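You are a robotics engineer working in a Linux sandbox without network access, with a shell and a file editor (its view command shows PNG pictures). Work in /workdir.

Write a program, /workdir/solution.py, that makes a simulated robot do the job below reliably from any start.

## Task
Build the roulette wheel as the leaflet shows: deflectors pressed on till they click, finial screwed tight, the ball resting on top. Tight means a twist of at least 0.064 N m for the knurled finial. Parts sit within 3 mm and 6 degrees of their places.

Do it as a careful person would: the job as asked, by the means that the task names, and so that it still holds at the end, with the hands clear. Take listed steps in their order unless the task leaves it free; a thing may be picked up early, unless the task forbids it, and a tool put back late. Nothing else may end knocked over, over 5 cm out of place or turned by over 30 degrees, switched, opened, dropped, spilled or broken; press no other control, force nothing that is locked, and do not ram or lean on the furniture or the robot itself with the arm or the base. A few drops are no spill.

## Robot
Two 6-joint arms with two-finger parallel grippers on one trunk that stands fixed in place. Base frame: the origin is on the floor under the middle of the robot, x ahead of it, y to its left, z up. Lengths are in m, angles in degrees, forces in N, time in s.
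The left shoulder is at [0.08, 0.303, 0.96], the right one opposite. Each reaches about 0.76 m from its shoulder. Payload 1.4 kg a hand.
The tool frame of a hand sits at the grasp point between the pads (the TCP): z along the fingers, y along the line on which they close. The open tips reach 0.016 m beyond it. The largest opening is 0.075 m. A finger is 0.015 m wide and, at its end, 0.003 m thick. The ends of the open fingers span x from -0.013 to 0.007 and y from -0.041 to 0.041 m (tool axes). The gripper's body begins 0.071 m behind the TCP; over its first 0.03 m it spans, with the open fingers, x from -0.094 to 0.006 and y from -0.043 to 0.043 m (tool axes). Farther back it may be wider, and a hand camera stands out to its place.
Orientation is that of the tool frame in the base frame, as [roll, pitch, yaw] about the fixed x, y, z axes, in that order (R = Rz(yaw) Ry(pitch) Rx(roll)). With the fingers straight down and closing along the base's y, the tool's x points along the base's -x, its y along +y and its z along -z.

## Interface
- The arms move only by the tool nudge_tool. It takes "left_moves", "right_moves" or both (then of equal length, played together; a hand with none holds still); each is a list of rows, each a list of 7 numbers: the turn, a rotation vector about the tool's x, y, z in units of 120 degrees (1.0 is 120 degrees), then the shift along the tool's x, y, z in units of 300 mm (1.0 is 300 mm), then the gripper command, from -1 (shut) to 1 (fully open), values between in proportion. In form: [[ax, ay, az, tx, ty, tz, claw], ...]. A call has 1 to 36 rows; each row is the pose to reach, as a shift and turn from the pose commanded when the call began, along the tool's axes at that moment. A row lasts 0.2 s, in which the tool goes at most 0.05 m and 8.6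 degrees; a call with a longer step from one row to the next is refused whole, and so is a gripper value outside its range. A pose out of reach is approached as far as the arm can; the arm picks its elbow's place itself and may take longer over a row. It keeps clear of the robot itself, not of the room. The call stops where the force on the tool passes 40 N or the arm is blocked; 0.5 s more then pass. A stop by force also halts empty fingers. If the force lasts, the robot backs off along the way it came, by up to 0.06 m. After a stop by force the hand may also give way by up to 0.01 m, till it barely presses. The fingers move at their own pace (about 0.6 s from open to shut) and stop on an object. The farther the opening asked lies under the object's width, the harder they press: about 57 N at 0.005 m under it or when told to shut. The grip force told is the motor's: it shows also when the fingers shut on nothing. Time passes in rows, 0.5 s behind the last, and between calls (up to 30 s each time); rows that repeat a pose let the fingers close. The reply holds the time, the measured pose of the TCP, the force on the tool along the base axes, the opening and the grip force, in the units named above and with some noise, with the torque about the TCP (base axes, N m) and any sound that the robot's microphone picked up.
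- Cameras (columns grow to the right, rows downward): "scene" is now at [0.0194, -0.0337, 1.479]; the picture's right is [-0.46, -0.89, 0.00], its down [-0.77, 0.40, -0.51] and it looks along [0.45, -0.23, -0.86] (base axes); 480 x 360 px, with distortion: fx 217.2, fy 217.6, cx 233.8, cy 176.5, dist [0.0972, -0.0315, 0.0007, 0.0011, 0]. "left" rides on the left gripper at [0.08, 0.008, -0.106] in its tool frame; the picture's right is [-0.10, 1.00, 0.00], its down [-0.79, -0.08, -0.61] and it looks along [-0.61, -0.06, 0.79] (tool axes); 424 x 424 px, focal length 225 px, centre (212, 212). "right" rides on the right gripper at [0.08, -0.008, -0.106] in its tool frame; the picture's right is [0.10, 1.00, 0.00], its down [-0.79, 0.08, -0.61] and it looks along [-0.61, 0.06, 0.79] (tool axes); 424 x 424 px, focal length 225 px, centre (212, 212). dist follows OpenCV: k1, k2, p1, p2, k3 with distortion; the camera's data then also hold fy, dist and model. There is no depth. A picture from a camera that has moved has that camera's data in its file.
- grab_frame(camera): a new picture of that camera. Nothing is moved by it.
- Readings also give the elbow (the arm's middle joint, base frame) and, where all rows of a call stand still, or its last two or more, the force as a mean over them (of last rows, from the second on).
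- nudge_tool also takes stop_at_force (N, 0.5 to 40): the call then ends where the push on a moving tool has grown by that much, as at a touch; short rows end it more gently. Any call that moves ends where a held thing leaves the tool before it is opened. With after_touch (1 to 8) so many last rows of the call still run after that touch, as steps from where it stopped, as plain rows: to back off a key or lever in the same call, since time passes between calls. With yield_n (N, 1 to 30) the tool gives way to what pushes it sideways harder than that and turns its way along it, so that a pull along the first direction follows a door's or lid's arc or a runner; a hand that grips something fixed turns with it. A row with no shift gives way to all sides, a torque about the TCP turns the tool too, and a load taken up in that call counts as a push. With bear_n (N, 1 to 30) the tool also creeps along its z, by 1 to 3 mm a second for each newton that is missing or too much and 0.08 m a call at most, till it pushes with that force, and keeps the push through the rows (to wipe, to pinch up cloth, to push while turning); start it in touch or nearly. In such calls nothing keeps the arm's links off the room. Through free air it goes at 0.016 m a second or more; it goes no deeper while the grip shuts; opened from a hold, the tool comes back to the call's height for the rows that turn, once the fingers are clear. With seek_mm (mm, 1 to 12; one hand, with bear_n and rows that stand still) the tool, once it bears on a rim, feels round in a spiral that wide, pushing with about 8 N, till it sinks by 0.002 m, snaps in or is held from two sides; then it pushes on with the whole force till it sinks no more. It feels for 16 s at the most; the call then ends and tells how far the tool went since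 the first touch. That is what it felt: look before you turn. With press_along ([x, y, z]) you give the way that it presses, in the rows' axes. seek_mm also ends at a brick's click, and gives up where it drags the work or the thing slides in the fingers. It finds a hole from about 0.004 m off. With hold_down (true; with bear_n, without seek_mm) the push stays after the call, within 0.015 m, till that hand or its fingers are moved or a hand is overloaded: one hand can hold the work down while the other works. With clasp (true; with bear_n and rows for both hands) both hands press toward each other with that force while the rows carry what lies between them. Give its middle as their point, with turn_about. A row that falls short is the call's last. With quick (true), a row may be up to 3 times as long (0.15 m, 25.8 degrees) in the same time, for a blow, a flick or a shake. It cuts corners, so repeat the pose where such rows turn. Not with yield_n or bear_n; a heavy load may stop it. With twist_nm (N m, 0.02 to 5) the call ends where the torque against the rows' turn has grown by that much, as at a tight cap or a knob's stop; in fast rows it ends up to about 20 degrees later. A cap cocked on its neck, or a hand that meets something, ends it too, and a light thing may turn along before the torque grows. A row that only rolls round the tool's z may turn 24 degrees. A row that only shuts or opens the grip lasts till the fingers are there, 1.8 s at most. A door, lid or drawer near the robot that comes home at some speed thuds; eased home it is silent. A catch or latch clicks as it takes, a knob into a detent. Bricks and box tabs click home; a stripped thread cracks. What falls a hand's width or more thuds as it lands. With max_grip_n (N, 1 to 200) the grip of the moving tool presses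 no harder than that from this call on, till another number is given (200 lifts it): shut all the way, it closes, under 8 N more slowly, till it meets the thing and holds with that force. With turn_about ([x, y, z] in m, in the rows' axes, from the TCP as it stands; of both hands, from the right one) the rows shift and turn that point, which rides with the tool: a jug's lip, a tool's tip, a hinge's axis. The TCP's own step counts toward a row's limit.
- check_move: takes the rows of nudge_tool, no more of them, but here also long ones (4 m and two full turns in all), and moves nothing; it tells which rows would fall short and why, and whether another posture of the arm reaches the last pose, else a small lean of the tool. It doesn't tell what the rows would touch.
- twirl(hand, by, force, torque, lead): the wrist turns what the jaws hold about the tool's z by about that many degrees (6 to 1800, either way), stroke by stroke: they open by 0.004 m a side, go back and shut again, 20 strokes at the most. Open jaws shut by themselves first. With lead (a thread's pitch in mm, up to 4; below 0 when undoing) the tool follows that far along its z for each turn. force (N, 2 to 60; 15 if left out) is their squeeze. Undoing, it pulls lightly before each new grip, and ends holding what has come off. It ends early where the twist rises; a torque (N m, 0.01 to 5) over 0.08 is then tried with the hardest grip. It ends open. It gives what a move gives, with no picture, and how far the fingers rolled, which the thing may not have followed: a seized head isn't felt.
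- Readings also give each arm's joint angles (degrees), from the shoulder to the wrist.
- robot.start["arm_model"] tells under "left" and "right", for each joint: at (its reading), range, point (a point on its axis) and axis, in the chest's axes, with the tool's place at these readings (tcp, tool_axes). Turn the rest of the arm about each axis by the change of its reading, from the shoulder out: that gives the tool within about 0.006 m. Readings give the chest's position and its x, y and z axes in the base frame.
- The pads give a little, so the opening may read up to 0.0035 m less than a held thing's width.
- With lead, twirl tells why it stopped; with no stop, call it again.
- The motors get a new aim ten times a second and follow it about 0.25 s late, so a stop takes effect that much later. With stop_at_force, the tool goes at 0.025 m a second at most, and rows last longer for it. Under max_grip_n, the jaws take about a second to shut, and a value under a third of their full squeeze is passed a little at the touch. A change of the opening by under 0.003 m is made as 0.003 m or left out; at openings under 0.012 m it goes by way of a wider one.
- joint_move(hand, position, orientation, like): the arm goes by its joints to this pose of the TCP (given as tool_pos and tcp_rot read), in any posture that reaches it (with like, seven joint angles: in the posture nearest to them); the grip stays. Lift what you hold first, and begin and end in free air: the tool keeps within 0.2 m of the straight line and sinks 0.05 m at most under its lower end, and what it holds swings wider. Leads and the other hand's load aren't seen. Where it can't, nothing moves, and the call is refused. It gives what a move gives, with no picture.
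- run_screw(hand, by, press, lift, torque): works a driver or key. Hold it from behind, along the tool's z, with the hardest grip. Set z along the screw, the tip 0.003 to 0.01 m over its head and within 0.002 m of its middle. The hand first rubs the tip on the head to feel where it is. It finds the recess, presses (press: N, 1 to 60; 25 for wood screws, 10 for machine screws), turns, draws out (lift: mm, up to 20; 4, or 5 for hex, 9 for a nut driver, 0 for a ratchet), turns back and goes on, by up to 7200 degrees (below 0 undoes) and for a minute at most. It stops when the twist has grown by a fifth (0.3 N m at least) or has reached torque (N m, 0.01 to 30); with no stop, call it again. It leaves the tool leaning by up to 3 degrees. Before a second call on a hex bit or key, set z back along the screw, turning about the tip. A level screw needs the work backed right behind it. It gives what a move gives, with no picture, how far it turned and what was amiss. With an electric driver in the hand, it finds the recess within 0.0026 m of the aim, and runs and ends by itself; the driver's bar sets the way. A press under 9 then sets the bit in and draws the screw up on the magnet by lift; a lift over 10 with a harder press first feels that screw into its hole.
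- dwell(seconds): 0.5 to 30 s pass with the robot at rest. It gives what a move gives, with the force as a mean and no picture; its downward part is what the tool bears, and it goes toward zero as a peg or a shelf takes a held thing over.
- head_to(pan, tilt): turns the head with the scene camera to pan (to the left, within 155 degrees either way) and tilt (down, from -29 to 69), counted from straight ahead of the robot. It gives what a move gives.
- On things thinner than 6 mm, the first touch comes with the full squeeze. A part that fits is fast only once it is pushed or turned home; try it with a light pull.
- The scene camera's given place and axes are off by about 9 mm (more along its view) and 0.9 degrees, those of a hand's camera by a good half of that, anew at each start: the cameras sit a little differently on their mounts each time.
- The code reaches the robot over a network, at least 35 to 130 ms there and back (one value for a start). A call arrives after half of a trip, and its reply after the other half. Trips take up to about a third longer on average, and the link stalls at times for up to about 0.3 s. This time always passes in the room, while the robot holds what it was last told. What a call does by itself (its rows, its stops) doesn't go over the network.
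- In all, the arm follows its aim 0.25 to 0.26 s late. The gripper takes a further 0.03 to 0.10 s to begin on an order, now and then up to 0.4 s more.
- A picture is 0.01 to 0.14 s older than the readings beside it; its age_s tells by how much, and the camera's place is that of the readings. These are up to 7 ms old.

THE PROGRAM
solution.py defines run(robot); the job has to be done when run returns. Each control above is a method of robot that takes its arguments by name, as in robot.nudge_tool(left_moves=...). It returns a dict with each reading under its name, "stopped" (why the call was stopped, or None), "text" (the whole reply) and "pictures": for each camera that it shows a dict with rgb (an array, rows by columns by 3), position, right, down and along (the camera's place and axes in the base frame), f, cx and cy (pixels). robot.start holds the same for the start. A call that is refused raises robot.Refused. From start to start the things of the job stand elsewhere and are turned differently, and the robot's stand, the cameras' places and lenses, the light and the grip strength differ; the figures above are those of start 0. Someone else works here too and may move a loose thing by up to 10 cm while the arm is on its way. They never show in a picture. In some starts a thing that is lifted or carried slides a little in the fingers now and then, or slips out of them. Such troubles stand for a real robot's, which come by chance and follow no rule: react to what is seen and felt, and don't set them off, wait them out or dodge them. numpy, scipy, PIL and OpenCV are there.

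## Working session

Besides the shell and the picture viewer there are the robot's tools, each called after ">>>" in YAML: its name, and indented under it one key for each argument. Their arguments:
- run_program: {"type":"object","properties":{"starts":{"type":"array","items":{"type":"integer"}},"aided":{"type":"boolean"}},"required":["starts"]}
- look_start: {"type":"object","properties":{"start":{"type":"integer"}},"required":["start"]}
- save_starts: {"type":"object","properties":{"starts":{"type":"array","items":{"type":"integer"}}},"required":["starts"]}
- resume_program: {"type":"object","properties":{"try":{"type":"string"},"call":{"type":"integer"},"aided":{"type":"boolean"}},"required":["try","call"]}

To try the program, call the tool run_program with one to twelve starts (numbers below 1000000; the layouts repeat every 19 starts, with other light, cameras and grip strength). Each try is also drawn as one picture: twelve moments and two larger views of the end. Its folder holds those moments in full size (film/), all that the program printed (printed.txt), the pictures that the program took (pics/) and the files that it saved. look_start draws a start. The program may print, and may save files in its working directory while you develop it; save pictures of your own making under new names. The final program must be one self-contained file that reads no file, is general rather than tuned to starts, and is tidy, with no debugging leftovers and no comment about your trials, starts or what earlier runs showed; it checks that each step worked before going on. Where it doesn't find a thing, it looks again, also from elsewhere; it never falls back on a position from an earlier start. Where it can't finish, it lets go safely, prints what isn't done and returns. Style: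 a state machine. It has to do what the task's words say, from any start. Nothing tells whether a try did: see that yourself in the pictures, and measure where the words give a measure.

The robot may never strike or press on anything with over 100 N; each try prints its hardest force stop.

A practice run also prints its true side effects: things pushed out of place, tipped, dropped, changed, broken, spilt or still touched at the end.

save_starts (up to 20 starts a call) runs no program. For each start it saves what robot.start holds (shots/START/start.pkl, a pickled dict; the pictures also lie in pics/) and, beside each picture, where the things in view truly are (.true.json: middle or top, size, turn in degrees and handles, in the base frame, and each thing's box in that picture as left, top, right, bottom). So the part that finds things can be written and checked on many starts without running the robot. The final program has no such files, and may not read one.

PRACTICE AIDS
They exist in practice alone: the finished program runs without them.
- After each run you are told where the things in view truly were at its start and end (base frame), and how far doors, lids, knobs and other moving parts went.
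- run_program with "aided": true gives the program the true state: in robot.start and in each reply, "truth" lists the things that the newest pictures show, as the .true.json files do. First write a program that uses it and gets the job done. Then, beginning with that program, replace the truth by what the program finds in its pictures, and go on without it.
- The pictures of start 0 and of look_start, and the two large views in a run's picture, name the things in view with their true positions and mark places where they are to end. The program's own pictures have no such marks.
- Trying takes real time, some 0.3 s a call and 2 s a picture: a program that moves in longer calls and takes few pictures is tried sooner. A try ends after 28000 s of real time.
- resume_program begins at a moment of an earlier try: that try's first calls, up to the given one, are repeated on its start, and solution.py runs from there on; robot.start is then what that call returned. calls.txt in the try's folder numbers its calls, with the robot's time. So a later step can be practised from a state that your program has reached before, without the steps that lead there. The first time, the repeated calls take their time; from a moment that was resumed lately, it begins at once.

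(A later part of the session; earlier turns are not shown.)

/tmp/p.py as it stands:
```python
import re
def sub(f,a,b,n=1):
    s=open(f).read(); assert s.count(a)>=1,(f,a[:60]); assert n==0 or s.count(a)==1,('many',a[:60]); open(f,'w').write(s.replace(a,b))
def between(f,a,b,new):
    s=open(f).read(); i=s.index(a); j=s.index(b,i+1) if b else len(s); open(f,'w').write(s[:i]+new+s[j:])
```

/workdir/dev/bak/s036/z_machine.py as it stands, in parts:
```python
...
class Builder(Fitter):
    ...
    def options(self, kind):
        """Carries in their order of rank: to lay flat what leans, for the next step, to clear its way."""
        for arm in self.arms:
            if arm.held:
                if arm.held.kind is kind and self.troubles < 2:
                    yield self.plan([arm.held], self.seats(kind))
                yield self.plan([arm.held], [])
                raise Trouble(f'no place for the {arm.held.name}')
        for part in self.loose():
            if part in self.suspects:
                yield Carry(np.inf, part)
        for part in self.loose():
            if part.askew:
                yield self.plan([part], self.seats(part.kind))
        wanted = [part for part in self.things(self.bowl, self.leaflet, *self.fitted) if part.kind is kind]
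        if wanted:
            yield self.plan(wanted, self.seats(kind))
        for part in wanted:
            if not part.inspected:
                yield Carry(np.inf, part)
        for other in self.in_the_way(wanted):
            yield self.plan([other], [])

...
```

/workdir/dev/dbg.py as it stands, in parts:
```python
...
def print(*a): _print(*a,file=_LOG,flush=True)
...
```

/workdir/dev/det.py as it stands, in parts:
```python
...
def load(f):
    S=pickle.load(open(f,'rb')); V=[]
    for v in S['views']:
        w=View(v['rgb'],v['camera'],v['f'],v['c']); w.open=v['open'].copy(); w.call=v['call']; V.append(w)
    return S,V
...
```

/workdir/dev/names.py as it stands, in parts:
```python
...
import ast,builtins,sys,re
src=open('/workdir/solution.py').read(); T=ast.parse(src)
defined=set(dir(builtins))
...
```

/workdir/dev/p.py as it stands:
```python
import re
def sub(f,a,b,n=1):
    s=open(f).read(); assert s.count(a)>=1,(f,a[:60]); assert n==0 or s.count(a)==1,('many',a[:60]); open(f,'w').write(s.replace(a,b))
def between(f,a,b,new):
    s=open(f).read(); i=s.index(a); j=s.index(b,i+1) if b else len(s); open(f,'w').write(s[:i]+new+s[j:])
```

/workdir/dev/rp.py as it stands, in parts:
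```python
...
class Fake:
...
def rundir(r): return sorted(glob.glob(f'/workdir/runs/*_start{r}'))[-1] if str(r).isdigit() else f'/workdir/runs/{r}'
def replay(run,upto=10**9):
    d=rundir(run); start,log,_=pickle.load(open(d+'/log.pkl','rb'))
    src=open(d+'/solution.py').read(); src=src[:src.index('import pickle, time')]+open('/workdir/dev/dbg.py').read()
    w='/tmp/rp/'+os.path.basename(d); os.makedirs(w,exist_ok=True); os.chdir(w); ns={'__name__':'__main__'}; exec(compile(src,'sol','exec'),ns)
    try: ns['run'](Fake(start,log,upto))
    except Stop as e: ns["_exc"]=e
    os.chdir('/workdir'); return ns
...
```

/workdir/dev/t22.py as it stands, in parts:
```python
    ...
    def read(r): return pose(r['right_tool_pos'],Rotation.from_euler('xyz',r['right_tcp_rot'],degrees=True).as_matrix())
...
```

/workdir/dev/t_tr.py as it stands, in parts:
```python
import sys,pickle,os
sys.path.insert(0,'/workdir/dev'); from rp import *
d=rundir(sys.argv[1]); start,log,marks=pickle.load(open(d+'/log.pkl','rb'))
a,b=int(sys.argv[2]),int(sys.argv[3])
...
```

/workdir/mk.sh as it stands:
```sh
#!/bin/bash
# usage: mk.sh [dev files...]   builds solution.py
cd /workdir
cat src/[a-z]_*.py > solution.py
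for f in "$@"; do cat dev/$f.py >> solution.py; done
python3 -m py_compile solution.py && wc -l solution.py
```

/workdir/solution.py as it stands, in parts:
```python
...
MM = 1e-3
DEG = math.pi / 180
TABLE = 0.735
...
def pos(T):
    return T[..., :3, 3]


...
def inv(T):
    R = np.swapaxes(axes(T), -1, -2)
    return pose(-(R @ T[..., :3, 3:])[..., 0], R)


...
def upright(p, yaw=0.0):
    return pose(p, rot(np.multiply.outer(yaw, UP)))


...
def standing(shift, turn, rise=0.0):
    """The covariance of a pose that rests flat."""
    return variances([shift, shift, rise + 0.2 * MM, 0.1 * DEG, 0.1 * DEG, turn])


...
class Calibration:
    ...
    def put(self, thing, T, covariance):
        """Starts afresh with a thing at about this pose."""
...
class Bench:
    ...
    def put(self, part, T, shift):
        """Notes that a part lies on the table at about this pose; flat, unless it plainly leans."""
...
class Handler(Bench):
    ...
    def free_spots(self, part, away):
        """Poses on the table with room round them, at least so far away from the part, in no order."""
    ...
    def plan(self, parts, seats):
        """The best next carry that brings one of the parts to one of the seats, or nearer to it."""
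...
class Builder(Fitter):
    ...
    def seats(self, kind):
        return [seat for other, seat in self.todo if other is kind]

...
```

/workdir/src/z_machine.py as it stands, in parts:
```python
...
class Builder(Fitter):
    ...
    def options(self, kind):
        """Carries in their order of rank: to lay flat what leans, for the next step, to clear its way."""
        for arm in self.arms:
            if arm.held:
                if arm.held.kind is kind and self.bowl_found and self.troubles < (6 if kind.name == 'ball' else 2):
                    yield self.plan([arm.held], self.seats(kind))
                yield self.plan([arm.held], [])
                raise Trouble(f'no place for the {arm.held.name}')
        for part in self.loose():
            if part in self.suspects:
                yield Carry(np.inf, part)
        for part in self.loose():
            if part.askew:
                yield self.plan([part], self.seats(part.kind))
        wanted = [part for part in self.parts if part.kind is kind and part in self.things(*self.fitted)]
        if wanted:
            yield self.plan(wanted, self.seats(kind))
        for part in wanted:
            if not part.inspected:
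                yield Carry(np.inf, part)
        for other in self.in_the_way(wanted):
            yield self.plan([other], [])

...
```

```bash
cd /workdir && python3 - <<'EOF'
exec(open('dev/p.py').read())
sub('src/z_machine.py',"self.troubles < (6 if kind.name == 'ball' else 2)","self.troubles < 2")
EOF
head -c 1500 layouts.txt; echo; ls shots/2 shots/2/pics; sed -n 100,209p src/a_math.py
```

```text
--- 0 [-27.3, 59.6] [0.3164, 0.3472, 0.9707] [0.1586, -0.5402, 1.0134] [0.0, -0.0, 0.9599]
  roulette bowl        [0.434, -0.383, 0.797] [0.278, 0.278, 0.124] yaw -90.0 tilt 0 
  white spacer         [0.35, -0.636, 0.741] [0.022, 0.022, 0.012] yaw 166.0 tilt 0 
  ball bearing         [0.315, -0.682, 0.74] [0.03, 0.03, 0.01] yaw -172.0 tilt 0 
  numbered wheel       [0.505, -0.65, 0.752] [0.17, 0.17, 0.034] yaw -94.0 tilt 0 
  wooden cone          [0.319, -0.162, 0.749] [0.098, 0.098, 0.028] yaw -94.0 tilt 0 
  brass turret         [0.41, -0.05, 0.747] [0.036, 0.036, 0.025] yaw 104.0 tilt 0 
  cross handle         [0.44, -0.15, 0.74] [0.071, 0.071, 0.011] yaw 177.0 tilt 0 
  red collar           [0.562, -0.026, 0.738] [0.02, 0.02, 0.007] yaw -53.0 tilt 0 
  roulette ball        [0.35, -0.57, 0.753] [0.016, 0.016, 0.016] yaw -119.0 tilt 0 
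  knurled finial       [0.581, -0.119, 0.747] [0.026, 0.026, 0.024] yaw -111.0 tilt 0 
  diamond deflector    [0.468, -0.038, 0.74] [0.025, 0.012, 0.01] yaw 63.0 tilt 0 
  diamond deflector    [0.504, 0.044, 0.74] [0.025, 0.012, 0.01] yaw 151.0 tilt 0 
  ball stand           [0.35, -0.57, 0.741] [0.032, 0.032, 0.012] yaw -119.0 tilt 0 
  brown chip carrier   [0.556, 0.67, 0.87] [0.166, 0.11, 0.271] yaw -60.0 tilt 0 {'handles': [[0.556, 0.67, 1.0]]}
--- 1 [-33.4, 50.5] [0.3171, 0.3484, 0.9717] [0.2485, -0.3834, 0.9726] [-0.0001, 0.0, 0.96]
  roulette bowl        [0.393, -0.383, 0.797] [0.278, 0.278, 0.124] yaw -93.0 tilt 0 
  white spacer     
shots/2:
pics
start.pkl

shots/2/pics:
000_left.json
000_left.png
000_left.true.json
000_right.json
000_right.png
000_right.true.json
000_scene.json
000_scene.png
000_scene.true.json

def tilt_of(T):
    return math.acos(np.clip(T[2, 2], -1, 1))


def hand_axes(yaw, pitch):
    """Fingers down, then tipped by pitch towards the heading yaw; the camera is on the other side."""
    yaw, pitch = np.broadcast_arrays(np.asarray(yaw, float), np.asarray(pitch, float))
    y = level(yaw + math.pi / 2)
    z = np.sin(pitch)[..., None] * level(yaw) - np.cos(pitch)[..., None] * UP
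    return np.stack([np.cross(y, z), y, z], -1)


def grid(*ranges):
    return np.stack(np.meshgrid(*ranges, indexing='ij'), -1).reshape(-1, len(ranges))


def steps(reach, step):
    count = round(reach / step)
    return np.arange(-count, count + 1) * step


def spread(shift, turn):
    return np.repeat([shift, turn], 3).astype(float)


# ---------------------------------------------------------------------------------- kinematics

class Chain:
    """One arm's six joints: swing, shoulder, elbow, wrist pitch, wrist yaw and roll."""
    SHOULDER, UPPER, FORE, ELBOW_BEND, WRIST = 0.02, 0.264, 0.2523, 13.77 * DEG, 0.0741
    TOOL, CAMERA = np.array([0.044, 0.0, 0.1663]), np.array([0.1, 0.0, -0.125])
    HAND = np.vstack([grid([-0.094, 0.006], [-0.046, 0.046], [-0.06]), grid([0], [-0.046, 0.046], [0.016])])
    LOW = np.array([-140, -88, 17, -88, -88, -118]) * DEG
    HIGH = np.array([140, 118, 175, 88, 88, 118]) * DEG
    MASSES = np.array([1.4, 1.0, 0.8, 0.9])

    def __init__(self, base):
        self.base = np.asarray(base, float)

    def frames(self, q):
        """The tool's pose, a point on each joint's axis, and the axes."""
        out, side = level(q[..., 0]), level(q[..., 0] + math.pi / 2)

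        def along(angle):
            return np.sin(angle)[..., None] * out + np.cos(angle)[..., None] * UP

        shoulder = self.base + self.SHOULDER * out
        elbow = shoulder + self.UPPER * along(q[..., 1])
        wrist = elbow + self.FORE * along(q[..., 1] + q[..., 2] - self.ELBOW_BEND)
        link = along(q[..., 1:4].sum(-1))
        centre = wrist + self.WRIST * link
        hinge = np.cross(link, side)
        z = np.cos(q[..., 4:5]) * link + np.sin(q[..., 4:5]) * side
        x = -np.cos(q[..., 5:]) * hinge - np.sin(q[..., 5:]) * np.cross(z, hinge)
        R = np.stack([x, np.cross(z, x), z], -1)
        points = np.stack([self.base + 0 * out, shoulder, elbow, wrist, centre, centre], -2)
        joints = np.stack([UP + 0 * out, side, side, side, hinge, z], -2)
        return pose(centre + R @ self.TOOL, R), points, joints

    def forward(self, q):
        return self.frames(q)[0]

    def jacobian(self, q):
        T, points, joints = self.frames(q)
        return np.hstack([np.cross(joints, pos(T) - points), joints]).T

    def weight_torques(self, q):
        T, points, joints = self.frames(q)
        p = np.moveaxis(points, -2, 0)
        centres = [(p[1] + p[2]) / 2, (p[2] + p[3]) / 2, p[4], (2 * p[4] + pos(T)) / 3]
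        torques = np.zeros(q.shape)
        for centre, mass, last in zip(centres, self.MASSES, (2, 3, 4, 6)):
            torques[..., :last] -= 9.81 * mass * dot(np.cross(centre[..., None, :] - points, UP), joints)[..., :last]
        return torques

    def inverse(self, T):
        """Joint angles with the elbow up; out of reach, the elbow's angle leaves its range."""
        x, z = T[..., :3, 0], T[..., :3, 2]
        centre = pos(T) - axes(T) @ self.TOOL - self.base
        swing = heading(centre)
        out, side = level(swing), level(swing + math.pi / 2)
        lean = np.arctan2(dot(z, out), z[..., 2]) % (2 * math.pi)
        r = dot(centre, out) - self.SHOULDER - self.WRIST * np.sin(lean)
        h = centre[..., 2] - self.WRIST * np.cos(lean)
        cosine = (r * r + h * h - self.UPPER ** 2 - self.FORE ** 2) / (2 * self.UPPER * self.FORE)
        bend = np.arccos(np.clip(cosine, -1, 1))
        shoulder = np.arctan2(r, h) - np.arctan2(self.FORE * np.sin(bend),
                                                 self.UPPER + self.FORE * np.cos(bend))
        elbow = bend + self.ELBOW_BEND - np.maximum(cosine - 1, 0)
        hinge = unit(np.cross(z, side))
        roll = np.arctan2(-dot(x, np.cross(z, hinge)), -dot(x, hinge))
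        yaw = np.arcsin(np.clip(dot(z, side), -1, 1))
        return np.stack([swing, shoulder, elbow, lean - shoulder - elbow, yaw, roll], -1)

    def slack(self, q):
        """How far the joints are from the ends of their ranges, or from taking the hand to the robot's body.

        The camera also keeps out of the space right above the plate, from where it would see nothing else.
        """
        points = apply(self.forward(q), np.vstack([self.CAMERA, self.HAND]))
        beyond = np.stack([points[..., 0], abs(points[..., 1]), points[..., 2]], -1) - PLATE_CORNER
        room = np.min([norm(points[..., 0, :] - self.base) - 0.125, beyond[..., 1:, :].max(-1).min(-1) - 0.018,
                       (beyond[..., 0, :] - 0.08 * UP).max(-1) - 0.03], 0)
        return np.minimum(np.minimum(q - self.LOW, self.HIGH - q).min(-1), room / 0.2)

    @staticmethod
    def strain(q):
        """A cost for a nearly straight elbow, at which the joints' friction reads as a great force."""
        return (np.maximum(52 * DEG - q[..., 2], 0) / (16 * DEG)) ** 2
```

```bash
cd /workdir && awk '/^--- 2 /,/^--- 3 /' layouts.txt | cut -c1-100; grep -E "^---|numbered wheel" layouts.txt | cut -c1-60 | paste - - | awk '{print $2, $(NF-4), $(NF-3), $(NF-2), $(NF-1), $NF}' | head -20; python3 - <<'EOF'
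import pickle
s=pickle.load(open('/workdir/shots/2/start.pkl','rb'))
import json
m=s['arm_model']['right']
print(json.dumps(m)[:1500])
EOF
```

```text
--- 2 [8.7, 60.0] [0.2934, 0.2641, 1.0299] [0.2944, -0.413, 0.9707] [0.0001, -0.0, 0.9599]
  roulette bowl        [0.535, 0.002, 0.797] [0.278, 0.278, 0.124] yaw -45.0 tilt 0 
  white spacer         [0.703, -0.256, 0.741] [0.022, 0.022, 0.012] yaw 141.0 tilt 0 
  ball bearing         [0.602, -0.245, 0.74] [0.03, 0.03, 0.01] yaw 100.0 tilt 0 
  numbered wheel       [0.789, -0.128, 0.752] [0.17, 0.17, 0.034] yaw -52.0 tilt 0 
  wooden cone          [0.316, 0.107, 0.749] [0.098, 0.098, 0.028] yaw -19.0 tilt 0 
  brass turret         [0.508, 0.237, 0.747] [0.036, 0.036, 0.025] yaw -134.0 tilt 0 
  cross handle         [0.447, 0.208, 0.74] [0.071, 0.071, 0.011] yaw -48.0 tilt 0 
  red collar           [0.393, 0.105, 0.738] [0.02, 0.02, 0.007] yaw -134.0 tilt 0 
  roulette ball        [0.672, -0.194, 0.753] [0.016, 0.016, 0.016] yaw -46.0 tilt 0 
  knurled finial       [0.272, 0.349, 0.747] [0.026, 0.026, 0.024] yaw -32.0 tilt 0 
  diamond deflector    [0.389, 0.294, 0.74] [0.025, 0.012, 0.01] yaw 169.0 tilt 0 
  diamond deflector    [0.406, 0.15, 0.74] [0.025, 0.012, 0.01] yaw 99.0 tilt 0 
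  diamond deflector    [0.287, 0.235, 0.74] [0.025, 0.012, 0.01] yaw -167.0 tilt 0 
  diamond deflector    [0.353, 0.249, 0.74] [0.025, 0.012, 0.01] yaw 111.0 tilt 0 
  roulette leaflet     [0.68, 0.302, 0.868] [0.42, 0.193, 0.265] yaw -47.0 tilt 0 
--- 3 [-42.1, 52.9] [0.3155, 0.347, 0.971] [0.3044, -0.338, 1.0011] [0.0, -0.0001, 0.96]
0 -0.65, 0.752] [0.17, 0.17, 0.
1 -0.681, 0.752] [0.17, 0.17, 0.
2 -0.128, 0.752] [0.17, 0.17, 0
3 -0.66, 0.752] [0.17, 0.17, 0.
4 -0.694, 0.752] [0.17, 0.17, 0
5 -0.67, 0.752] [0.17, 0.17, 0.
6 -0.073, 0.752] [0.17, 0.17, 0
7 -0.201, 0.752] [0.17, 0.17, 0
8 -0.684, 0.752] [0.17, 0.17, 0
9 -0.649, 0.752] [0.17, 0.17, 0
10 -0.615, 0.752] [0.17, 0.17, 0
11 -0.676, 0.752] [0.17, 0.17, 0
12 -0.623, 0.752] [0.17, 0.17, 0
13 -0.138, 0.752] [0.17, 0.17, 0
14 -0.64, 0.752] [0.17, 0.17, 0.
15 -0.718, 0.752] [0.17, 0.17, 0
16 -0.651, 0.752] [0.17, 0.17, 0
17 -0.67, 0.752] [0.17, 0.17, 0.
18 -0.578, 0.752] [0.17, 0.17, 0
{"at": [-21.77, 5.9, 0.0, 100.51, 73.23, 90.62, -21.75], "range": [[-148.0, 173.0], [-88.0, 118.0], [0.0, 0.0], [2.0, 175.0], [-88.0, 88.0], [2.0, 178.0], [-118.0, 118.0]], "point": [[0.06, -0.3, -0.0409], [0.0786, -0.3074, 0.0], [0.0786, -0.3074, 0.0], [0.1038, -0.3175, 0.2626], [0.3378, -0.4109, 0.2509], [0.3749, -0.4257, 0.1772], [0.3383, -0.4115, 0.1417]], "axis": [[0.0, 0.0, 1.0], [0.3708, 0.9287, 0.0], [0.0, 0.0, 0.0], [0.3708, 0.9287, 0.0], [0.3708, 0.9287, 0.0], [-0.9287, 0.3708, -0.0063], [0.0018, -0.0124, -0.9999]], "slides": [false, false, false, false, false, false, false], "tcp": [0.2945, -0.4131, 0.0106], "tool_axes": [[-1.0, 0.0003, -0.0018], [0.0003, 0.9999, -0.0124], [0.0018, -0.0124, -0.9999]]}
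```

View /workdir/shots/2/pics/000_scene.png

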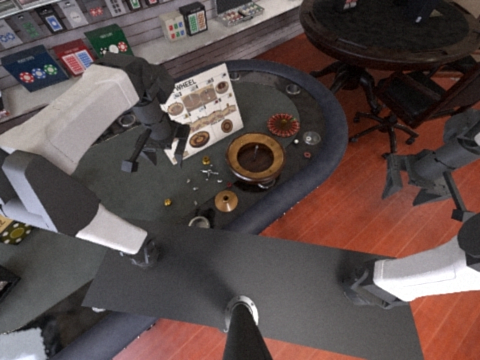

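```bash
cd /workdir && ./mk.sh dbg && python3 dev/names.py; cat > dev/t_fs.py <<'EOF'
import sys,pickle,os
sys.path.insert(0,'/workdir/dev'); from rp import *
d=rundir(sys.argv[1]); start,log,_=pickle.load(open(d+'/log.pkl','rb'))
os.makedirs('/tmp/rq',exist_ok=True); os.chdir('/tmp/rq'); ns={'__name__':'__main__'}; exec(compile(open('/workdir/solution.py').read(),'sol','exec'),ns)
F=Fake(start,log,int(sys.argv[2]))
try: ns['run'](F)
except Stop: pass
globals().update({k:v for k,v in ns.items() if not k.startswith('__')}); print=_print
print('calls',F.k)
for p in B.parts:
    if p.place is not None and p.name in('wheel','cone','ball'): print(p.name,len(B.free_spots(p,0.04)))
ball=[p for p in B.parts if p.name=='ball'][0]; arm=B.arms[0]
c=B.plan([ball],B.seats(ball.kind)); print(c.cost,c.arm.side)
B.calibration.put(B.stand,upright([*pos(ball.pose)[:2],TABLE]),standing(2*MM,DEG))
ball.carrier,ball.grasp,arm.held=arm,c.grasp,ball; ball.place=ball.gripped=inv(ball.kind.grasps[c.grasp])
c=B.plan([ball],[]); print(c.cost,pos(c.goal))
EOF
OMP_NUM_THREADS=1 python3 dev/t_fs.py 47 100; grep -c nudged /tmp/rq/log.txt; tail -3 /tmp/rq/log.txt
```

```text
2316 solution.py
calls 100
wheel 12
ball 311
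0.26811255743977574 right
1.0866892274429176 [ 0.39 -0.5   0.74]
1
see deflector 0.22 37 1.81 [ 0.19  1.07  0.48  1.12  0.31 -0.41] #100
see deflector 0.21 42 5.76 [ 5.55 -1.44 -2.66  0.36  1.15 -0.3 ] #100
scan left [0.24 0.08 0.74] 271 #100
```

>>> run_program:
  starts: [63,64,66,67,50,52,53,54,55,56]
  aided: true

```text
start 63: the program ran to its end; ended at 1886 s after 1087 calls; force stops 7, the hardest at 74 N; side effects: none; picture: runs/047_start63/film.png
truly, at the start (base frame, m): roulette bowl middle [0.499, 0.032, 0.797], turned -45.0 degrees; white spacer middle [0.548, -0.156, 0.741], turned -107.0 degrees; ball bearing middle [0.607, -0.228, 0.74], turned 77.0 degrees; numbered wheel middle [0.738, -0.074, 0.752], turned -43.0 degrees; wooden cone middle [0.317, 0.171, 0.749], turned 38.0 degrees; brass turret middle [0.245, 0.106, 0.747], turned 91.0 degrees; cross handle middle [0.441, 0.262, 0.74], turned -38.0 degrees; red collar middle [0.39, 0.315, 0.738], turned 74.0 degrees; knurled finial middle [0.452, 0.38, 0.747], turned 109.0 degrees; diamond deflector middle [0.312, 0.377, 0.74], turned 73.0 degrees; diamond deflector middle [0.542, 0.225, 0.74], turned 100.0 degrees; diamond deflector middle [0.238, 0.391, 0.74], turned 163.0 degrees; diamond deflector middle [0.27, 0.288, 0.74], turned -15.0 degrees
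truly, at the end (base frame, m): roulette bowl middle [0.498, 0.032, 0.797], turned -45.0 degrees; numbered wheel middle [0.499, 0.032, 0.782], turned -45.0 degrees; wooden cone middle [0.499, 0.031, 0.789], turned 82.0 degrees; brass turret middle [0.499, 0.032, 0.816], turned 122.0 degrees; cross handle middle [0.499, 0.032, 0.834], turned -134.0 degrees; red collar middle [0.498, 0.032, 0.843], turned 11.0 degrees; knurled finial middle [0.498, 0.032, 0.86], turned 64.0 degrees; diamond deflector middle [0.425, 0.105, 0.79], turned -45.0 degrees; diamond deflector middle [0.425, -0.042, 0.79], turned 135.0 degrees; diamond deflector middle [0.572, -0.042, 0.79], turned 138.0 degrees
left [] cpu 168

start 64: the program ran to its end; ended at 1758 s after 1057 calls; force stops 0; side effects: none; picture: runs/047_start64/film.png
truly, at the start (base frame, m): roulette bowl middle [0.554, 0.01, 0.797], turned -48.0 degrees; white spacer middle [0.586, -0.202, 0.741], turned 129.0 degrees; ball bearing middle [0.623, -0.265, 0.74], turned -68.0 degrees; numbered wheel middle [0.762, -0.201, 0.752], turned 44.0 degrees; wooden cone middle [0.345, 0.119, 0.749], turned -50.0 degrees; brass turret middle [0.316, 0.285, 0.747], turned 176.0 degrees; cross handle middle [0.422, 0.381, 0.74], turned -166.0 degrees; red collar middle [0.436, 0.214, 0.738], turned -38.0 degrees; roulette ball middle [0.633, -0.166, 0.753], turned -45.0 degrees; knurled finial middle [0.377, 0.226, 0.747], turned -60.0 degrees; diamond deflector middle [0.464, 0.265, 0.74], turned 52.0 degrees; diamond deflector middle [0.407, 0.263, 0.74], turned 94.0 degrees; diamond deflector middle [0.482, 0.193, 0.74], turned 155.0 degrees; diamond deflector middle [0.439, 0.153, 0.74], turned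 161.0 degrees; ball stand middle [0.633, -0.166, 0.741], turned -45.0 degrees
truly, at the end (base frame, m): roulette bowl middle [0.553, 0.01, 0.797], turned -48.0 degrees; numbered wheel middle [0.553, 0.011, 0.782], turned -47.0 degrees; wooden cone middle [0.554, 0.011, 0.789], turned -88.0 degrees; brass turret middle [0.553, 0.01, 0.816], turned -141.0 degrees; cross handle middle [0.553, 0.01, 0.834], turned 132.0 degrees; red collar middle [0.554, 0.011, 0.843], turned -47.0 degrees; knurled finial middle [0.553, 0.01, 0.86], turned -88.0 degrees; diamond deflector middle [0.477, -0.06, 0.79], turned -48.0 degrees; diamond deflector middle [0.483, 0.087, 0.79], turned 132.0 degrees; diamond deflector middle [0.624, -0.066, 0.79], turned 133.0 degrees
left [] cpu 152

start 66: the program ran to its end; ended at 1167 s after 744 calls; force stops 0; side effects: none; picture: runs/047_start66/film.png
truly, at the start (base frame, m): roulette bowl middle [0.446, -0.32, 0.797], turned -87.0 degrees; white spacer middle [0.433, -0.596, 0.741], turned 105.0 degrees; ball bearing middle [0.305, -0.555, 0.74], turned 125.0 degrees; numbered wheel middle [0.601, -0.649, 0.752], turned 105.0 degrees; wooden cone middle [0.438, -0.068, 0.756], turned 70.0 degrees; brass turret middle [0.601, -0.092, 0.747], turned 179.0 degrees; cross handle middle [0.502, -0.121, 0.74], turned -92.0 degrees; red collar middle [0.509, -0.027, 0.738], turned -147.0 degrees; roulette ball middle [0.386, -0.509, 0.753], turned -88.0 degrees; knurled finial middle [0.316, -0.062, 0.747], turned 155.0 degrees; diamond deflector middle [0.607, -0.033, 0.74], turned -48.0 degrees; diamond deflector middle [0.406, -0.123, 0.74], turned -66.0 degrees; diamond deflector middle [0.423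, 0.034, 0.74], turned -105.0 degrees; ball stand middle [0.386, -0.509, 0.741], turned -88.0 degrees
truly, at the end (base frame, m): roulette bowl middle [0.446, -0.32, 0.797], turned -87.0 degrees; numbered wheel middle [0.445, -0.32, 0.782], turned -87.0 degrees; wooden cone middle [0.445, -0.321, 0.789], turned -45.0 degrees; brass turret middle [0.446, -0.32, 0.816], turned 149.0 degrees; cross handle middle [0.445, -0.32, 0.834], turned -88.0 degrees; red collar middle [0.446, -0.32, 0.843], turned 64.0 degrees; knurled finial middle [0.446, -0.32, 0.86], turned 80.0 degrees; diamond deflector middle [0.55, -0.315, 0.79], turned -85.0 degrees; diamond deflector middle [0.44, -0.216, 0.79], turned 93.0 degrees; diamond deflector middle [0.342, -0.326, 0.79], turned 93.0 degrees; diamond deflector middle [0.451, -0.424, 0.79], turned 93.0 degrees; ball stand middle [0.386, -0.509, 0.741], turned -88.0 degrees
left [] cpu 148

start 67: the program ran to its end; ended at 1340 s after 797 calls; force stops 0; side effects: none; picture: runs/047_start67/film.png
truly, at the start (base frame, m): roulette bowl middle [0.513, -0.334, 0.797], turned -88.0 degrees; white spacer middle [0.351, -0.579, 0.741], turned -137.0 degrees; ball bearing middle [0.435, -0.591, 0.74], turned -79.0 degrees; numbered wheel middle [0.567, -0.615, 0.752], turned -84.0 degrees; wooden cone middle [0.367, -0.099, 0.749], turned 11.0 degrees; brass turret middle [0.449, 0.03, 0.753], turned 158.0 degrees; cross handle middle [0.616, -0.077, 0.74], turned 10.0 degrees; red collar middle [0.512, -0.059, 0.738], turned 36.0 degrees; roulette ball middle [0.369, -0.528, 0.753], turned -92.0 degrees; knurled finial middle [0.585, -0.003, 0.747], turned 161.0 degrees; diamond deflector middle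 [0.467, 0.142, 0.74], turned -23.0 degrees; diamond deflector middle [0.448, 0.049, 0.74], turned -21.0 degrees; ball stand middle [0.369, -0.528, 0.741], turned -92.0 degrees; price card middle [0.628, 0.675, 0.96], turned -62.0 degrees
truly, at the end (base frame, m): roulette bowl middle [0.513, -0.334, 0.797], turned -88.0 degrees; numbered wheel middle [0.513, -0.334, 0.782], turned -88.0 degrees; wooden cone middle [0.512, -0.334, 0.789], turned -47.0 degrees; brass turret middle [0.513, -0.334, 0.816], turned 149.0 degrees; cross handle middle [0.513, -0.334, 0.834], turned 2.0 degrees; red collar middle [0.513, -0.334, 0.843], turned -1.0 degrees; knurled finial middle [0.513, -0.334, 0.86], turned 126.0 degrees; diamond deflector middle [0.617, -0.331, 0.79], turned -88.0 degrees; diamond deflector middle [0.516, -0.438, 0.79], turned 91.0 degrees; diamond deflector middle [0.409, -0.337, 0.79], turned 92.0 degrees; ball stand middle [0.37, -0.528, 0.741], turned -92.0 degrees
left [] cpu 179

start 50: the program ran to its end; ended at 1137 s after 714 calls; force stops 0; side effects: none; picture: runs/047_start50/film.png
truly, at the start (base frame, m): roulette bowl middle [0.409, -0.33, 0.797], turned -88.0 degrees; white spacer middle [0.332, -0.606, 0.741], turned 21.0 degrees; ball bearing middle [0.252, -0.585, 0.74], turned -14.0 degrees; numbered wheel middle [0.483, -0.623, 0.752], turned -97.0 degrees; wooden cone middle [0.49, -0.049, 0.755], turned 139.0 degrees; brass turret middle [0.467, 0.107, 0.747], turned 163.0 degrees; cross handle middle [0.47, -0.115, 0.741], turned -90.0 degrees; red collar middle [0.374, 0.051, 0.738], turned 105.0 degrees; roulette ball middle [0.323, -0.543, 0.753], turned -85.0 degrees; knurled finial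 middle [0.286, -0.038, 0.747], turned 12.0 degrees; diamond deflector middle [0.392, -0.148, 0.74], turned -81.0 degrees; diamond deflector middle [0.474, 0.048, 0.74], turned 132.0 degrees; diamond deflector middle [0.417, 0.112, 0.74], turned -119.0 degrees; diamond deflector middle [0.37, -0.063, 0.74], turned 98.0 degrees; ball stand middle [0.323, -0.543, 0.741], turned -85.0 degrees; roulette leaflet middle [0.697, -0.283, 0.868], turned -96.0 degrees
truly, at the end (base frame, m): roulette bowl middle [0.409, -0.33, 0.797], turned -88.0 degrees; numbered wheel middle [0.409, -0.329, 0.782], turned -88.0 degrees; wooden cone middle [0.409, -0.329, 0.789], turned 64.0 degrees; brass turret middle [0.409, -0.33, 0.816], turned 94.0 degrees; cross handle middle [0.409, -0.33, 0.834], turned -88.0 degrees; red collar middle [0.409, -0.33, 0.843], turned -30.0 degrees; knurled finial middle [0.409, -0.33, 0.86], turned -67.0 degrees; diamond deflector middle [0.513, -0.327, 0.79], turned 91.0 degrees; diamond deflector middle [0.305, -0.332, 0.79], turned 91.0 degrees; diamond deflector middle [0.412, -0.434, 0.79], turned -91.0 degrees; ball stand middle [0.322, -0.543, 0.741], turned -85.0 degrees
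left [] cpu 136

start 52: the program ran to its end; ended at 103 s after 94 calls; force stops 0; side effects: none; picture: runs/047_start52/film.png
truly, at the start (base frame, m): roulette bowl middle [0.429, -0.329, 0.797], turned -89.0 degrees; white spacer middle [0.322, -0.518, 0.741], turned -84.0 degrees; ball bearing middle [0.32, -0.571, 0.74], turned 11.0 degrees; numbered wheel middle [0.447, -0.64, 0.752], turned -86.0 degrees; wooden cone middle [0.323, -0.11, 0.749], turned -94.0 degrees; brass turret middle [0.424, -0.037, 0.747], turned 173.0 degrees; cross handle middle [0.481, -0.122, 0.74], turned -85.0 degrees; red collar middle [0.619, -0.002, 0.738], turned -117.0 degrees; roulette ball middle [0.39, -0.507, 0.753], turned -84.0 degrees; knurled finial middle [0.59, -0.119, 0.747], turned 151.0 degrees; diamond deflector middle [0.534, 0.012, 0.74], turned -28.0 degrees; diamond deflector middle [0.408, -0.116, 0.74], turned -78.0 degrees; diamond deflector middle [0.391, 0.066, 0.74], turned -87.0 degrees; diamond deflector middle [0.432, 0.038, 0.74], turned -79.0 degrees; ball stand middle [0.39, -0.507, 0.741], turned -84.0 degrees
truly, at the end (base frame, m): roulette bowl middle [0.429, -0.329, 0.797], turned -89.0 degrees; white spacer middle [0.322, -0.518, 0.741], turned -84.0 degrees; ball bearing middle [0.32, -0.571, 0.74], turned 11.0 degrees; numbered wheel middle [0.447, -0.64, 0.752], turned -86.0 degrees; wooden cone middle [0.323, -0.11, 0.749], turned -94.0 degrees; brass turret middle [0.424, -0.037, 0.747], turned 173.0 degrees; cross handle middle [0.481, -0.122, 0.74], turned -85.0 degrees; red collar middle [0.619, -0.002, 0.738], turned -117.0 degrees; roulette ball middle [0.39, -0.507, 0.753], turned -84.0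 degrees; knurled finial middle [0.59, -0.119, 0.747], turned 151.0 degrees; diamond deflector middle [0.534, 0.012, 0.74], turned -28.0 degrees; diamond deflector middle [0.408, -0.116, 0.74], turned -78.0 degrees; diamond deflector middle [0.391, 0.066, 0.74], turned -87.0 degrees; diamond deflector middle [0.432, 0.038, 0.74], turned -79.0 degrees; ball stand middle [0.39, -0.507, 0.741], turned -84.0 degrees
left ['deflector', 'deflector', 'deflector', 'deflector', 'spacer', 'bearing', 'wheel', 'cone', 'turret', 'cross', 'collar', 'finial', 'ball'] cpu 9

start 53: the program ran to its end; ended at 857 s after 522 calls; force stops 0; side effects: none; picture: runs/047_start53/film.png
truly, at the start (base frame, m): roulette bowl middle [0.375, -0.38, 0.797], turned -90.0 degrees; white spacer middle [0.338, -0.559, 0.741], turned -76.0 degrees; numbered wheel middle [0.444, -0.718, 0.752], turned -169.0 degrees; wooden cone middle [0.325, -0.126, 0.749], turned -59.0 degrees; brass turret middle [0.523, -0.015, 0.747], turned 5.0 degrees; cross handle middle [0.514, -0.181, 0.74], turned -100.0 degrees; red collar middle [0.407, 0.037, 0.738], turned 24.0 degrees; roulette ball middle [0.295, -0.596, 0.753], turned -97.0 degrees; knurled finial middle [0.551, -0.179, 0.748], turned -53.0 degrees; diamond deflector middle [0.575, -0.087, 0.74], turned 179.0 degrees; diamond deflector middle [0.44, -0.081, 0.74], turned 49.0 degrees; diamond deflector middle [0.352, 0.048, 0.74], turned -29.0 degrees; diamond deflector middle [0.599, -0.192, 0.74], turned 121.0 degrees; ball stand middle [0.295, -0.596, 0.741], turned -97.0 degrees; brown chip carrier middle [0.506, 0.67, 0.87], turned -60.0 degrees; roulette leaflet middle [0.673, -0.481, 0.868], turned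 -85.0 degrees
truly, at the end (base frame, m): roulette bowl middle [0.375, -0.38, 0.797], turned -90.0 degrees; white spacer middle [0.338, -0.559, 0.741], turned -76.0 degrees; ball bearing middle [0.298, -0.679, 0.74], turned -31.0 degrees; numbered wheel middle [0.444, -0.718, 0.752], turned -169.0 degrees; wooden cone middle [0.325, -0.126, 0.749], turned -59.0 degrees; brass turret middle [0.523, -0.015, 0.747], turned 5.0 degrees; cross handle middle [0.517, -0.185, 0.74], turned -85.0 degrees; red collar middle [0.407, 0.037, 0.738], turned 24.0 degrees; roulette ball middle [0.295, -0.596, 0.753], turned -97.0 degrees; knurled finial middle [0.401, -0.081, 0.748], turned -147.0 degrees; diamond deflector middle [0.575, -0.087, 0.74], turned 179.0 degrees; diamond deflector middle [0.375, -0.484, 0.79], turned -91.0 degrees; diamond deflector middle [0.375, -0.276, 0.79], turned -90.0 degrees; diamond deflector middle [0.599, -0.192, 0.74], turned 121.0 degrees; ball stand middle [0.295, -0.596, 0.741], turned -97.0 degrees
left ['deflector', 'deflector', 'spacer', 'bearing', 'wheel', 'cone', 'turret', 'cross', 'collar', 'finial', 'ball'] cpu 179

start 54: the program ran to its end; ended at 1179 s after 754 calls; force stops 0; side effects: none; picture: runs/047_start54/film.png
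truly, at the start (base frame, m): roulette bowl middle [0.425, -0.33, 0.797], turned -90.0 degrees; white spacer middle [0.404, -0.559, 0.741], turned -102.0 degrees; ball bearing middle [0.307, -0.555, 0.74], turned 15.0 degrees; numbered wheel middle [0.523, -0.651, 0.752], turned -177.0 degrees; wooden cone middle [0.354, -0.079, 0.749], turned 74.0 degrees; brass turret middle [0.517, -0.058, 0.747], turned -99.0 degrees; cross handle middle [0.5, -0.132, 0.74], turned 1.0 degrees; red collar middle [0.597, 0.054, 0.738], turned 17.0 degrees; roulette ball middle [0.358, -0.542, 0.753], turned -88.0 degrees; knurled finial middle [0.402, 0.087, 0.747], turned 21.0 degrees; diamond deflector middle [0.606, -0.123, 0.74], turned -157.0 degrees; diamond deflector middle [0.484, -0.001, 0.74], turned -90.0 degrees; diamond deflector middle [0.576, -0.077, 0.74], turned -151.0 degrees; diamond deflector middle [0.483, 0.035, 0.74], turned 179.0 degrees; ball stand middle [0.358, -0.542, 0.741], turned -88.0 degrees
truly, at the end (base frame, m): roulette bowl middle [0.419, -0.397, 0.797], turned -89.0 degrees; numbered wheel middle [0.419, -0.397, 0.782], turned -89.0 degrees; wooden cone middle [0.418, -0.396, 0.789], turned 15.0 degrees; brass turret middle [0.419, -0.397, 0.816], turned 122.0 degrees; cross handle middle [0.419, -0.397, 0.834], turned 1.0 degrees; red collar middle [0.419, -0.397, 0.843], turned -17.0 degrees; roulette ball middle [0.419, -0.397, 0.878], turned 124.0 degrees; knurled finial middle [0.419, -0.397, 0.86], turned 64.0 degrees; diamond deflector middle [0.523, -0.394, 0.79], turned 91.0 degrees; diamond deflector middle [0.421, -0.501, 0.79], turned 92.0 degrees; diamond deflector middle [0.315, -0.399, 0.79], turned 92.0 degrees;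 diamond deflector middle [0.416, -0.293, 0.79], turned -88.0 degrees; ball stand middle [0.358, -0.543, 0.741], turned -88.0 degrees
left [] cpu 143

start 55: the program ran to its end; ended at 1580 s after 893 calls; force stops 0; side effects: none; picture: runs/047_start55/film.png
truly, at the start (base frame, m): roulette bowl middle [0.475, -0.33, 0.797], turned -90.0 degrees; ball bearing middle [0.348, -0.518, 0.74], turned -33.0 degrees; numbered wheel middle [0.588, -0.67, 0.752], turned -43.0 degrees; wooden cone middle [0.581, -0.073, 0.758], turned -162.0 degrees; brass turret middle [0.38, -0.074, 0.747], turned -2.0 degrees; cross handle middle [0.554, -0.106, 0.741], turned -104.0 degrees; red collar middle [0.554, 0.029, 0.738], turned 55.0 degrees; roulette ball middle [0.421, -0.549, 0.753], turned -83.0 degrees; knurled finial middle [0.408, 0.003, 0.747], turned -118.0 degrees; diamond deflector middle [0.481, 0.035, 0.74], turned 83.0 degrees; diamond deflector middle [0.656, -0.066, 0.74], turned 4.0 degrees; diamond deflector middle [0.542, 0.112, 0.74], turned -130.0 degrees; diamond deflector middle [0.475, -0.056, 0.74], turned -163.0 degrees; ball stand middle [0.421, -0.549, 0.741], turned -83.0 degrees; price card middle [0.628, 0.675, 0.96], turned -62.0 degrees
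truly, at the end (base frame, m): roulette bowl middle [0.475, -0.33, 0.797], turned -90.0 degrees; white spacer middle [0.475, -0.33, 0.749], turned -85.0 degrees; numbered wheel middle [0.475, -0.33, 0.782], turned -90.0 degrees; wooden cone middle [0.476, -0.33, 0.789], turned 168.0 degrees; brass turret middle [0.475, -0.33, 0.816], turned -42.0 degrees; cross handle middle [0.475, -0.33, 0.834], turned -90.0 degrees; red collar middle [0.475, -0.33, 0.843], turned 16.0 degrees; knurled finial middle [0.475, -0.33, 0.86], turned -126.0 degrees; diamond deflector middle [0.475, -0.434, 0.79], turned -89.0 degrees; diamond deflector middle [0.579, -0.33, 0.79], turned -89.0 degrees; diamond deflector middle [0.371, -0.33, 0.79], turned 90.0 degrees; diamond deflector middle [0.475, -0.226, 0.79], turned -91.0 degrees; ball stand middle [0.421, -0.548, 0.741], turned -84.0 degrees
left [] cpu 177

start 56: the program ran to its end; ended at 1517 s after 1037 calls; force stops 0; side effects: none; picture: runs/047_start56/film.png
truly, at the start (base frame, m): roulette bowl middle [0.375, -0.33, 0.797], turned -90.0 degrees; white spacer middle [0.321, -0.601, 0.741], turned -87.0 degrees; ball bearing middle [0.319, -0.655, 0.74], turned -78.0 degrees; numbered wheel middle [0.473, -0.578, 0.752], turned -93.0 degrees; wooden cone middle [0.346, -0.107, 0.755], turned 157.0 degrees; brass turret middle [0.51, -0.148, 0.747], turned -115.0 degrees; cross handle middle [0.42, -0.126, 0.741], turned -78.0 degrees; roulette ball middle [0.283, -0.505, 0.753], turned -88.0 degrees; knurled finial middle [0.387, 0.08, 0.747], turned -13.0 degrees; diamond deflector middle [0.5, 0.038, 0.74], turned -81.0 degrees; diamond deflector middle [0.526, -0.088, 0.74],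 turned 82.0 degrees; diamond deflector middle [0.602, 0.034, 0.74], turned 12.0 degrees; diamond deflector middle [0.357, 0.003, 0.74], turned -42.0 degrees; ball stand middle [0.283, -0.505, 0.741], turned -88.0 degrees
truly, at the end (base frame, m): roulette bowl middle [0.375, -0.33, 0.797], turned -90.0 degrees; numbered wheel middle [0.375, -0.33, 0.782], turned -90.0 degrees; wooden cone middle [0.375, -0.33, 0.789], turned -34.0 degrees; brass turret middle [0.375, -0.33, 0.816], turned -115.0 degrees; cross handle middle [0.374, -0.33, 0.834], turned -90.0 degrees; red collar middle [0.374, -0.33, 0.843], turned -140.0 degrees; roulette ball middle [0.375, -0.33, 0.878], turned 26.0 degrees; knurled finial middle [0.375, -0.33, 0.86], turned -171.0 degrees; diamond deflector middle [0.479, -0.33, 0.79], turned 90.0 degrees; diamond deflector middle [0.375, -0.226, 0.79], turned 90.0 degrees; diamond deflector middle [0.271, -0.33, 0.79], turned -90.0 degrees; diamond deflector middle [0.375, -0.434, 0.79], turned -90.0 degrees; ball stand middle [0.283, -0.504, 0.741], turned -88.0 degrees
left [] cpu 149
```

```bash
cd /workdir && cat dev/sm.py && python3 dev/sm.py 047 | cut -c1-200
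```

```text
"""sm.py runprefix: compact summary of each run's log"""
import sys,glob,re,os
for d in sorted(glob.glob(f'/workdir/runs/{sys.argv[1]}*'),key=lambda d:(d.split('/')[-1][:3],int(d.split('start')[-1]))):
    if not os.path.exists(d+'/log.txt'): continue
    L=open(d+'/log.txt').read().split('\n'); out=[]; dabs=0; carry=''
    for l in L:
        w=l.split()
        if not w: continue
        if w[0]=='carry': carry=f"{w[1][:4]}{'' if len(w)<6 else '/'+w[3][0]+w[4].split('.')[0]}"
        elif w[0]=='dab': dabs+=1
        elif w[0]=='STATE':
            if dabs: out[-1]+=f'x{dabs}'; dabs=0
            if w[1]=='FIT': out.append(carry)
            elif w[1]=='SET_DOWN': out.append('('+carry+')')
            elif w[1] in('SEARCH','SURVEY','FIND_BOWL'): out.append(w[1][:4]+w[-1])
        elif 'torque grew' in l: out[-1]+='!'
        elif w[0]=='STOPPED': out.append('<'+l.split('):')[1].split(';')[0][:34]+l[l.rindex(' '):]+'>')
        elif w[0] in ('Traceback',) or w[0].endswith(':') or w[0] in('The','No','Not'): out.append('<'+l.strip()[:90]+'>')
        elif w[0]=='HEARD' and 'snap' not in l and 'click' not in l: out.append('<'+l.strip()[:50]+'>')
    print(os.path.basename(d),' '.join(out))
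047_start50 FIND#4 SURV#14 (cone/r13) SEAR#83 defl/r1x2 defl/r1x1 defl/r21x2 (defl/l5) defl/r1x1 spac/r5x1 bear/r5x1 whee/r17x1 cone/r1x1 turr/r25x2 cros/r1x1 coll/r1x1 fini/r1!!!!x1 ball/r1 <The whee
047_start52 FIND#4 <FIND_BOWL: the bowl and the leaflet were not found> FIND#14 <FIND_BOWL: the bowl and the leaflet were not found> FIND#24 <FIND_BOWL: the bowl and the leaflet were not found> FIND#3
047_start53 FIND#4 SURV#14 defl/r1x1 defl/r1x1 (fini/r105) SEAR#156 <The cross is not where it seemed to be.> SEAR#164 (fini/r90) SEAR#190 (fini/r90) SEAR#216 (fini/r90) SEAR#247 (fini/r-90) SEAR#277 
047_start54 FIND#4 <FIND_BOWL: the right camera did not see the bowl where it was> FIND#15 SURV#26 defl/r13x1 defl/r17x2 defl/r21x1 defl/r25x1 <PICK: the spacer does not show under the hand> spac/r1x1
047_start55 FIND#4 SURV#14 (cone/r29) SEAR#90 defl/r5x1 defl/r17x1 (defl/l1) defl/r1x2 defl/r37x2 <PICK: the spacer does not show under the hand> <PICK: the spacer does not show under the hand> <PICK:
047_start56 FIND#4 SURV#14 (cone/r1) SEAR#86 defl/r1x1 defl/r9x4 defl/r-3x4 (defl/r37) <The cone is not where it seemed to be.> SEAR#285 defl/r21 <FIT: the deflector did not go on>x11 defl/r21 <FIT: t
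047_start63 FIND#4 SURV#14 defl/l9x1 defl/l17x2 (defl/l-11) defl/l29x1 (defl/l9) defl/r33x1 spac/r25 < the held thing left the tool 280> <FIT: the right arm was stopped: stopped in row 1 (right hand):
047_start64 FIND#4 SURV#14 defl/l17x4 defl/l29x3 defl/l41x4 <The deflector is not where it seemed to be.> SEAR#289 SEAR#295 SURV#295 defl/r41x1 spac/r33x1 bear/r33x1 whee/r53x1 <VERIFY: the wheel is n
047_start66 FIND#4 SURV#14 (cone/r1) SEAR#101 defl/r9x1 defl/r1x1 defl/r9x1 defl/r37x3 spac/r5x1 bear/r5x1 whee/r41x1 <VERIFY: the wheel is not at its seat> whee/r5 <VERIFY: the wheel is not at its se
047_start67 FIND#4 SURV#14 (turr/r1) SEAR#145 defl/r9x1 defl/r1x1 (defl/l1) defl/r1x1 defl/r49x2 spac/r13x1 bear/r9x1 <The wheel is not where it seemed to be.> SEAR#411 (whee/r37) whee/r13x1 cone/r13x
```

```bash
cd /workdir && python3 dev/sm.py 047 | grep -vE "start5[02]" | fold -w 3000; grep -H "TRUTH roulette ball" runs/047*/log.txt | sed -E 's/ +/ /g' | cut -c1-100; cat runs/047_start52/log.txt | head -12
```

```text
047_start53 FIND#4 SURV#14 defl/r1x1 defl/r1x1 (fini/r105) SEAR#156 <The cross is not where it seemed to be.> SEAR#164 (fini/r90) SEAR#190 (fini/r90) SEAR#216 (fini/r90) SEAR#247 (fini/r-90) SEAR#277 (fini/r-90) SEAR#308 (fini/r-90) SEAR#342 (fini/r-90) SEAR#372 (fini/r-90) SEAR#399 (fini/r-90) SEAR#428 (fini/r-90) SEAR#459 (fini/r-90) SEAR#491 (fini/r-90) <Not done: deflector, deflector, spacer, bearing, wheel, cone, turret, cross, collar, finia>
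047_start54 FIND#4 <FIND_BOWL: the right camera did not see the bowl where it was> FIND#15 SURV#26 defl/r13x1 defl/r17x2 defl/r21x1 defl/r25x1 <PICK: the spacer does not show under the hand> spac/r1x1 bear/r5x1 < the held thing left the tool 325> <PICK: the wheel slipped out of the fingers> SEAR#326 whee/r25 <HEARD thud call 351> < the held thing left the tool 351> <FIT: the right arm was stopped: stopped in row 5 (right hand): the held thing left the too> <RECOVER: the wheel slipped out of the fingers> SEAR#352 whee/r17x1 cone/r1x1 turr/r1x1 cros/r1x1 (coll/r37) coll/r1x1 fini/r1!!!x2 <PICK: the ball does not show under the hand> <PICK: the ball does not show under the hand> <PICK: the ball does not show under the hand> ball/r-11 <The wheel is built.>
047_start55 FIND#4 SURV#14 (cone/r29) SEAR#90 defl/r5x1 defl/r17x1 (defl/l1) defl/r1x2 defl/r37x2 <PICK: the spacer does not show under the hand> <PICK: the spacer does not show under the hand> <PICK: the spacer does not show under the hand> <PICK: the spacer does not show under the hand> <The spacer is not where it seemed to be.> SEAR#306 SEAR#316 SURV#316 SEAR#400 SURV#400 <PICK: the spacer does not show under the hand> <PICK: the spacer does not show under the hand> spac/r25x1 bear/r5x1 whee/r29x1 cone/r21x1 turr/r5x1 cros/r13x1 coll/r25x1 fini/r5!!!x1 ball/r5 <The wheel is built.>
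047_start56 FIND#4 SURV#14 (cone/r1) SEAR#86 defl/r1x1 defl/r9x4 defl/r-3x4 (defl/r37) <The cone is not where it seemed to be.> SEAR#285 defl/r21 <FIT: the deflector did not go on>x11 defl/r21 <FIT: the deflector did not go on>x11 (defl/r21) defl/r1x1 spac/r1x1 bear/r1x1 whee/r5x1 cone/r1x1 turr/r1x1 cros/r1x1 coll/r1x1 fini/r1!!!x2 ball/r1 <The wheel is built.>
047_start63 FIND#4 SURV#14 defl/l9x1 defl/l17x2 (defl/l-11) defl/l29x1 (defl/l9) defl/r33x1 spac/r25 < the held thing left the tool 280> <FIT: the right arm was stopped: stopped in row 1 (right hand): the held thing left the too> <RECOVER: the spacer slipped out of the fingers> < the held thing left the tool 281> SEAR#281 spac/r25x1 bear/r25x1 <PICK: the fingers did not close on the wheel> < the force on the tool passed its  402> < the force on the tool passed its  406> <PICK: something is in the way of the right hand> < the arm was blocked 415> < the force on the tool passed its  431> <PICK: something is in the way of the right hand> < the force on the tool passed its  447> < the force on the tool passed its  448> < the force on the tool passed its  449> <PICK: something is in the way of the right hand> <The wheel is not where it seemed to be.> SEAR#450 SEAR#463 SURV#463 SEAR#527 SURV#527 < the force on the tool passed its  611> <PICK: the fingers did not close on the wheel> (whee/r61) whee/r49x1 cone/l21x2 < the held thing left the tool 759> <PICK: the turret slipped out of the fingers> SEAR#760 turr/l21x1 cros/l21x1 coll/l21x1 fini/l25!!x2 ball/r25 <The wheel is built.>
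047_start64 FIND#4 SURV#14 defl/l17x4 defl/l29x3 defl/l41x4 <The deflector is not where it seemed to be.> SEAR#289 SEAR#295 SURV#295 defl/r41x1 spac/r33x1 bear/r33x1 whee/r53x1 <VERIFY: the wheel is not at its seat> whee/r33 <VERIFY: the wheel is not at its seat> whee/r33 cone/r33x5 turr/l33x1 cros/l33x1 coll/l33x1 fini/r33!!x4 ball/r33 <The wheel is built.>
047_start66 FIND#4 SURV#14 (cone/r1) SEAR#101 defl/r9x1 defl/r1x1 defl/r9x1 defl/r37x3 spac/r5x1 bear/r5x1 whee/r41x1 <VERIFY: the wheel is not at its seat> whee/r5 <VERIFY: the wheel is not at its seat> whee/r5 cone/r5x1 turr/r29x1 cros/r5x1 coll/r1x1 fini/r1!!!x1 ball/r5 <The wheel is built.>
047_start67 FIND#4 SURV#14 (turr/r1) SEAR#145 defl/r9x1 defl/r1x1 (defl/l1) defl/r1x1 defl/r49x2 spac/r13x1 bear/r9x1 <The wheel is not where it seemed to be.> SEAR#411 (whee/r37) whee/r13x1 cone/r13x1 turr/r13x1 cros/r29x1 coll/r13x1 fini/r29!!!x2 ball/r9 <The wheel is built.>
runs/047_start50/log.txt: TRUTH roulette ball [ 0. 0. 143.] yaw 64.0 tilt 4
runs/047_start54/log.txt: TRUTH roulette ball [ 0. 0. 143.] yaw 213.0 tilt 16
runs/047_start55/log.txt: TRUTH roulette ball [ 0. 0. 143.] yaw 14.0 tilt 48
runs/047_start56/log.txt: TRUTH roulette ball [ 0. 0. 143.] yaw 116.0 tilt 40
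runs/047_start63/log.txt: TRUTH roulette ball [ 0. 0. 143.] yaw 37.0 tilt 5
runs/047_start64/log.txt: TRUTH roulette ball [ 0. 0. 143.] yaw 27.0 tilt 22
runs/047_start66/log.txt: TRUTH roulette ball [ 0. 0. 143.] yaw 22.0 tilt 9
runs/047_start67/log.txt: TRUTH roulette ball [ 0. 0. 143.] yaw 31.0 tilt 10
STATE START 13 0.00 cpu 0 #0
STATE FIND_BOWL 13 4.30 cpu 0 #4
FIND_BOWL: the bowl and the leaflet were not found
STATE RECOVER 13 4.30 cpu 1 #14
STATE CHOOSE 13 4.30 cpu 1 #14
STATE FIND_BOWL 13 4.30 cpu 1 #14
FIND_BOWL: the bowl and the leaflet were not found
STATE RECOVER 13 4.30 cpu 2 #24
STATE CHOOSE 13 4.30 cpu 2 #24
STATE FIND_BOWL 13 4.30 cpu 2 #24
FIND_BOWL: the bowl and the leaflet were not found
STATE RECOVER 13 4.30 cpu 3 #34
```

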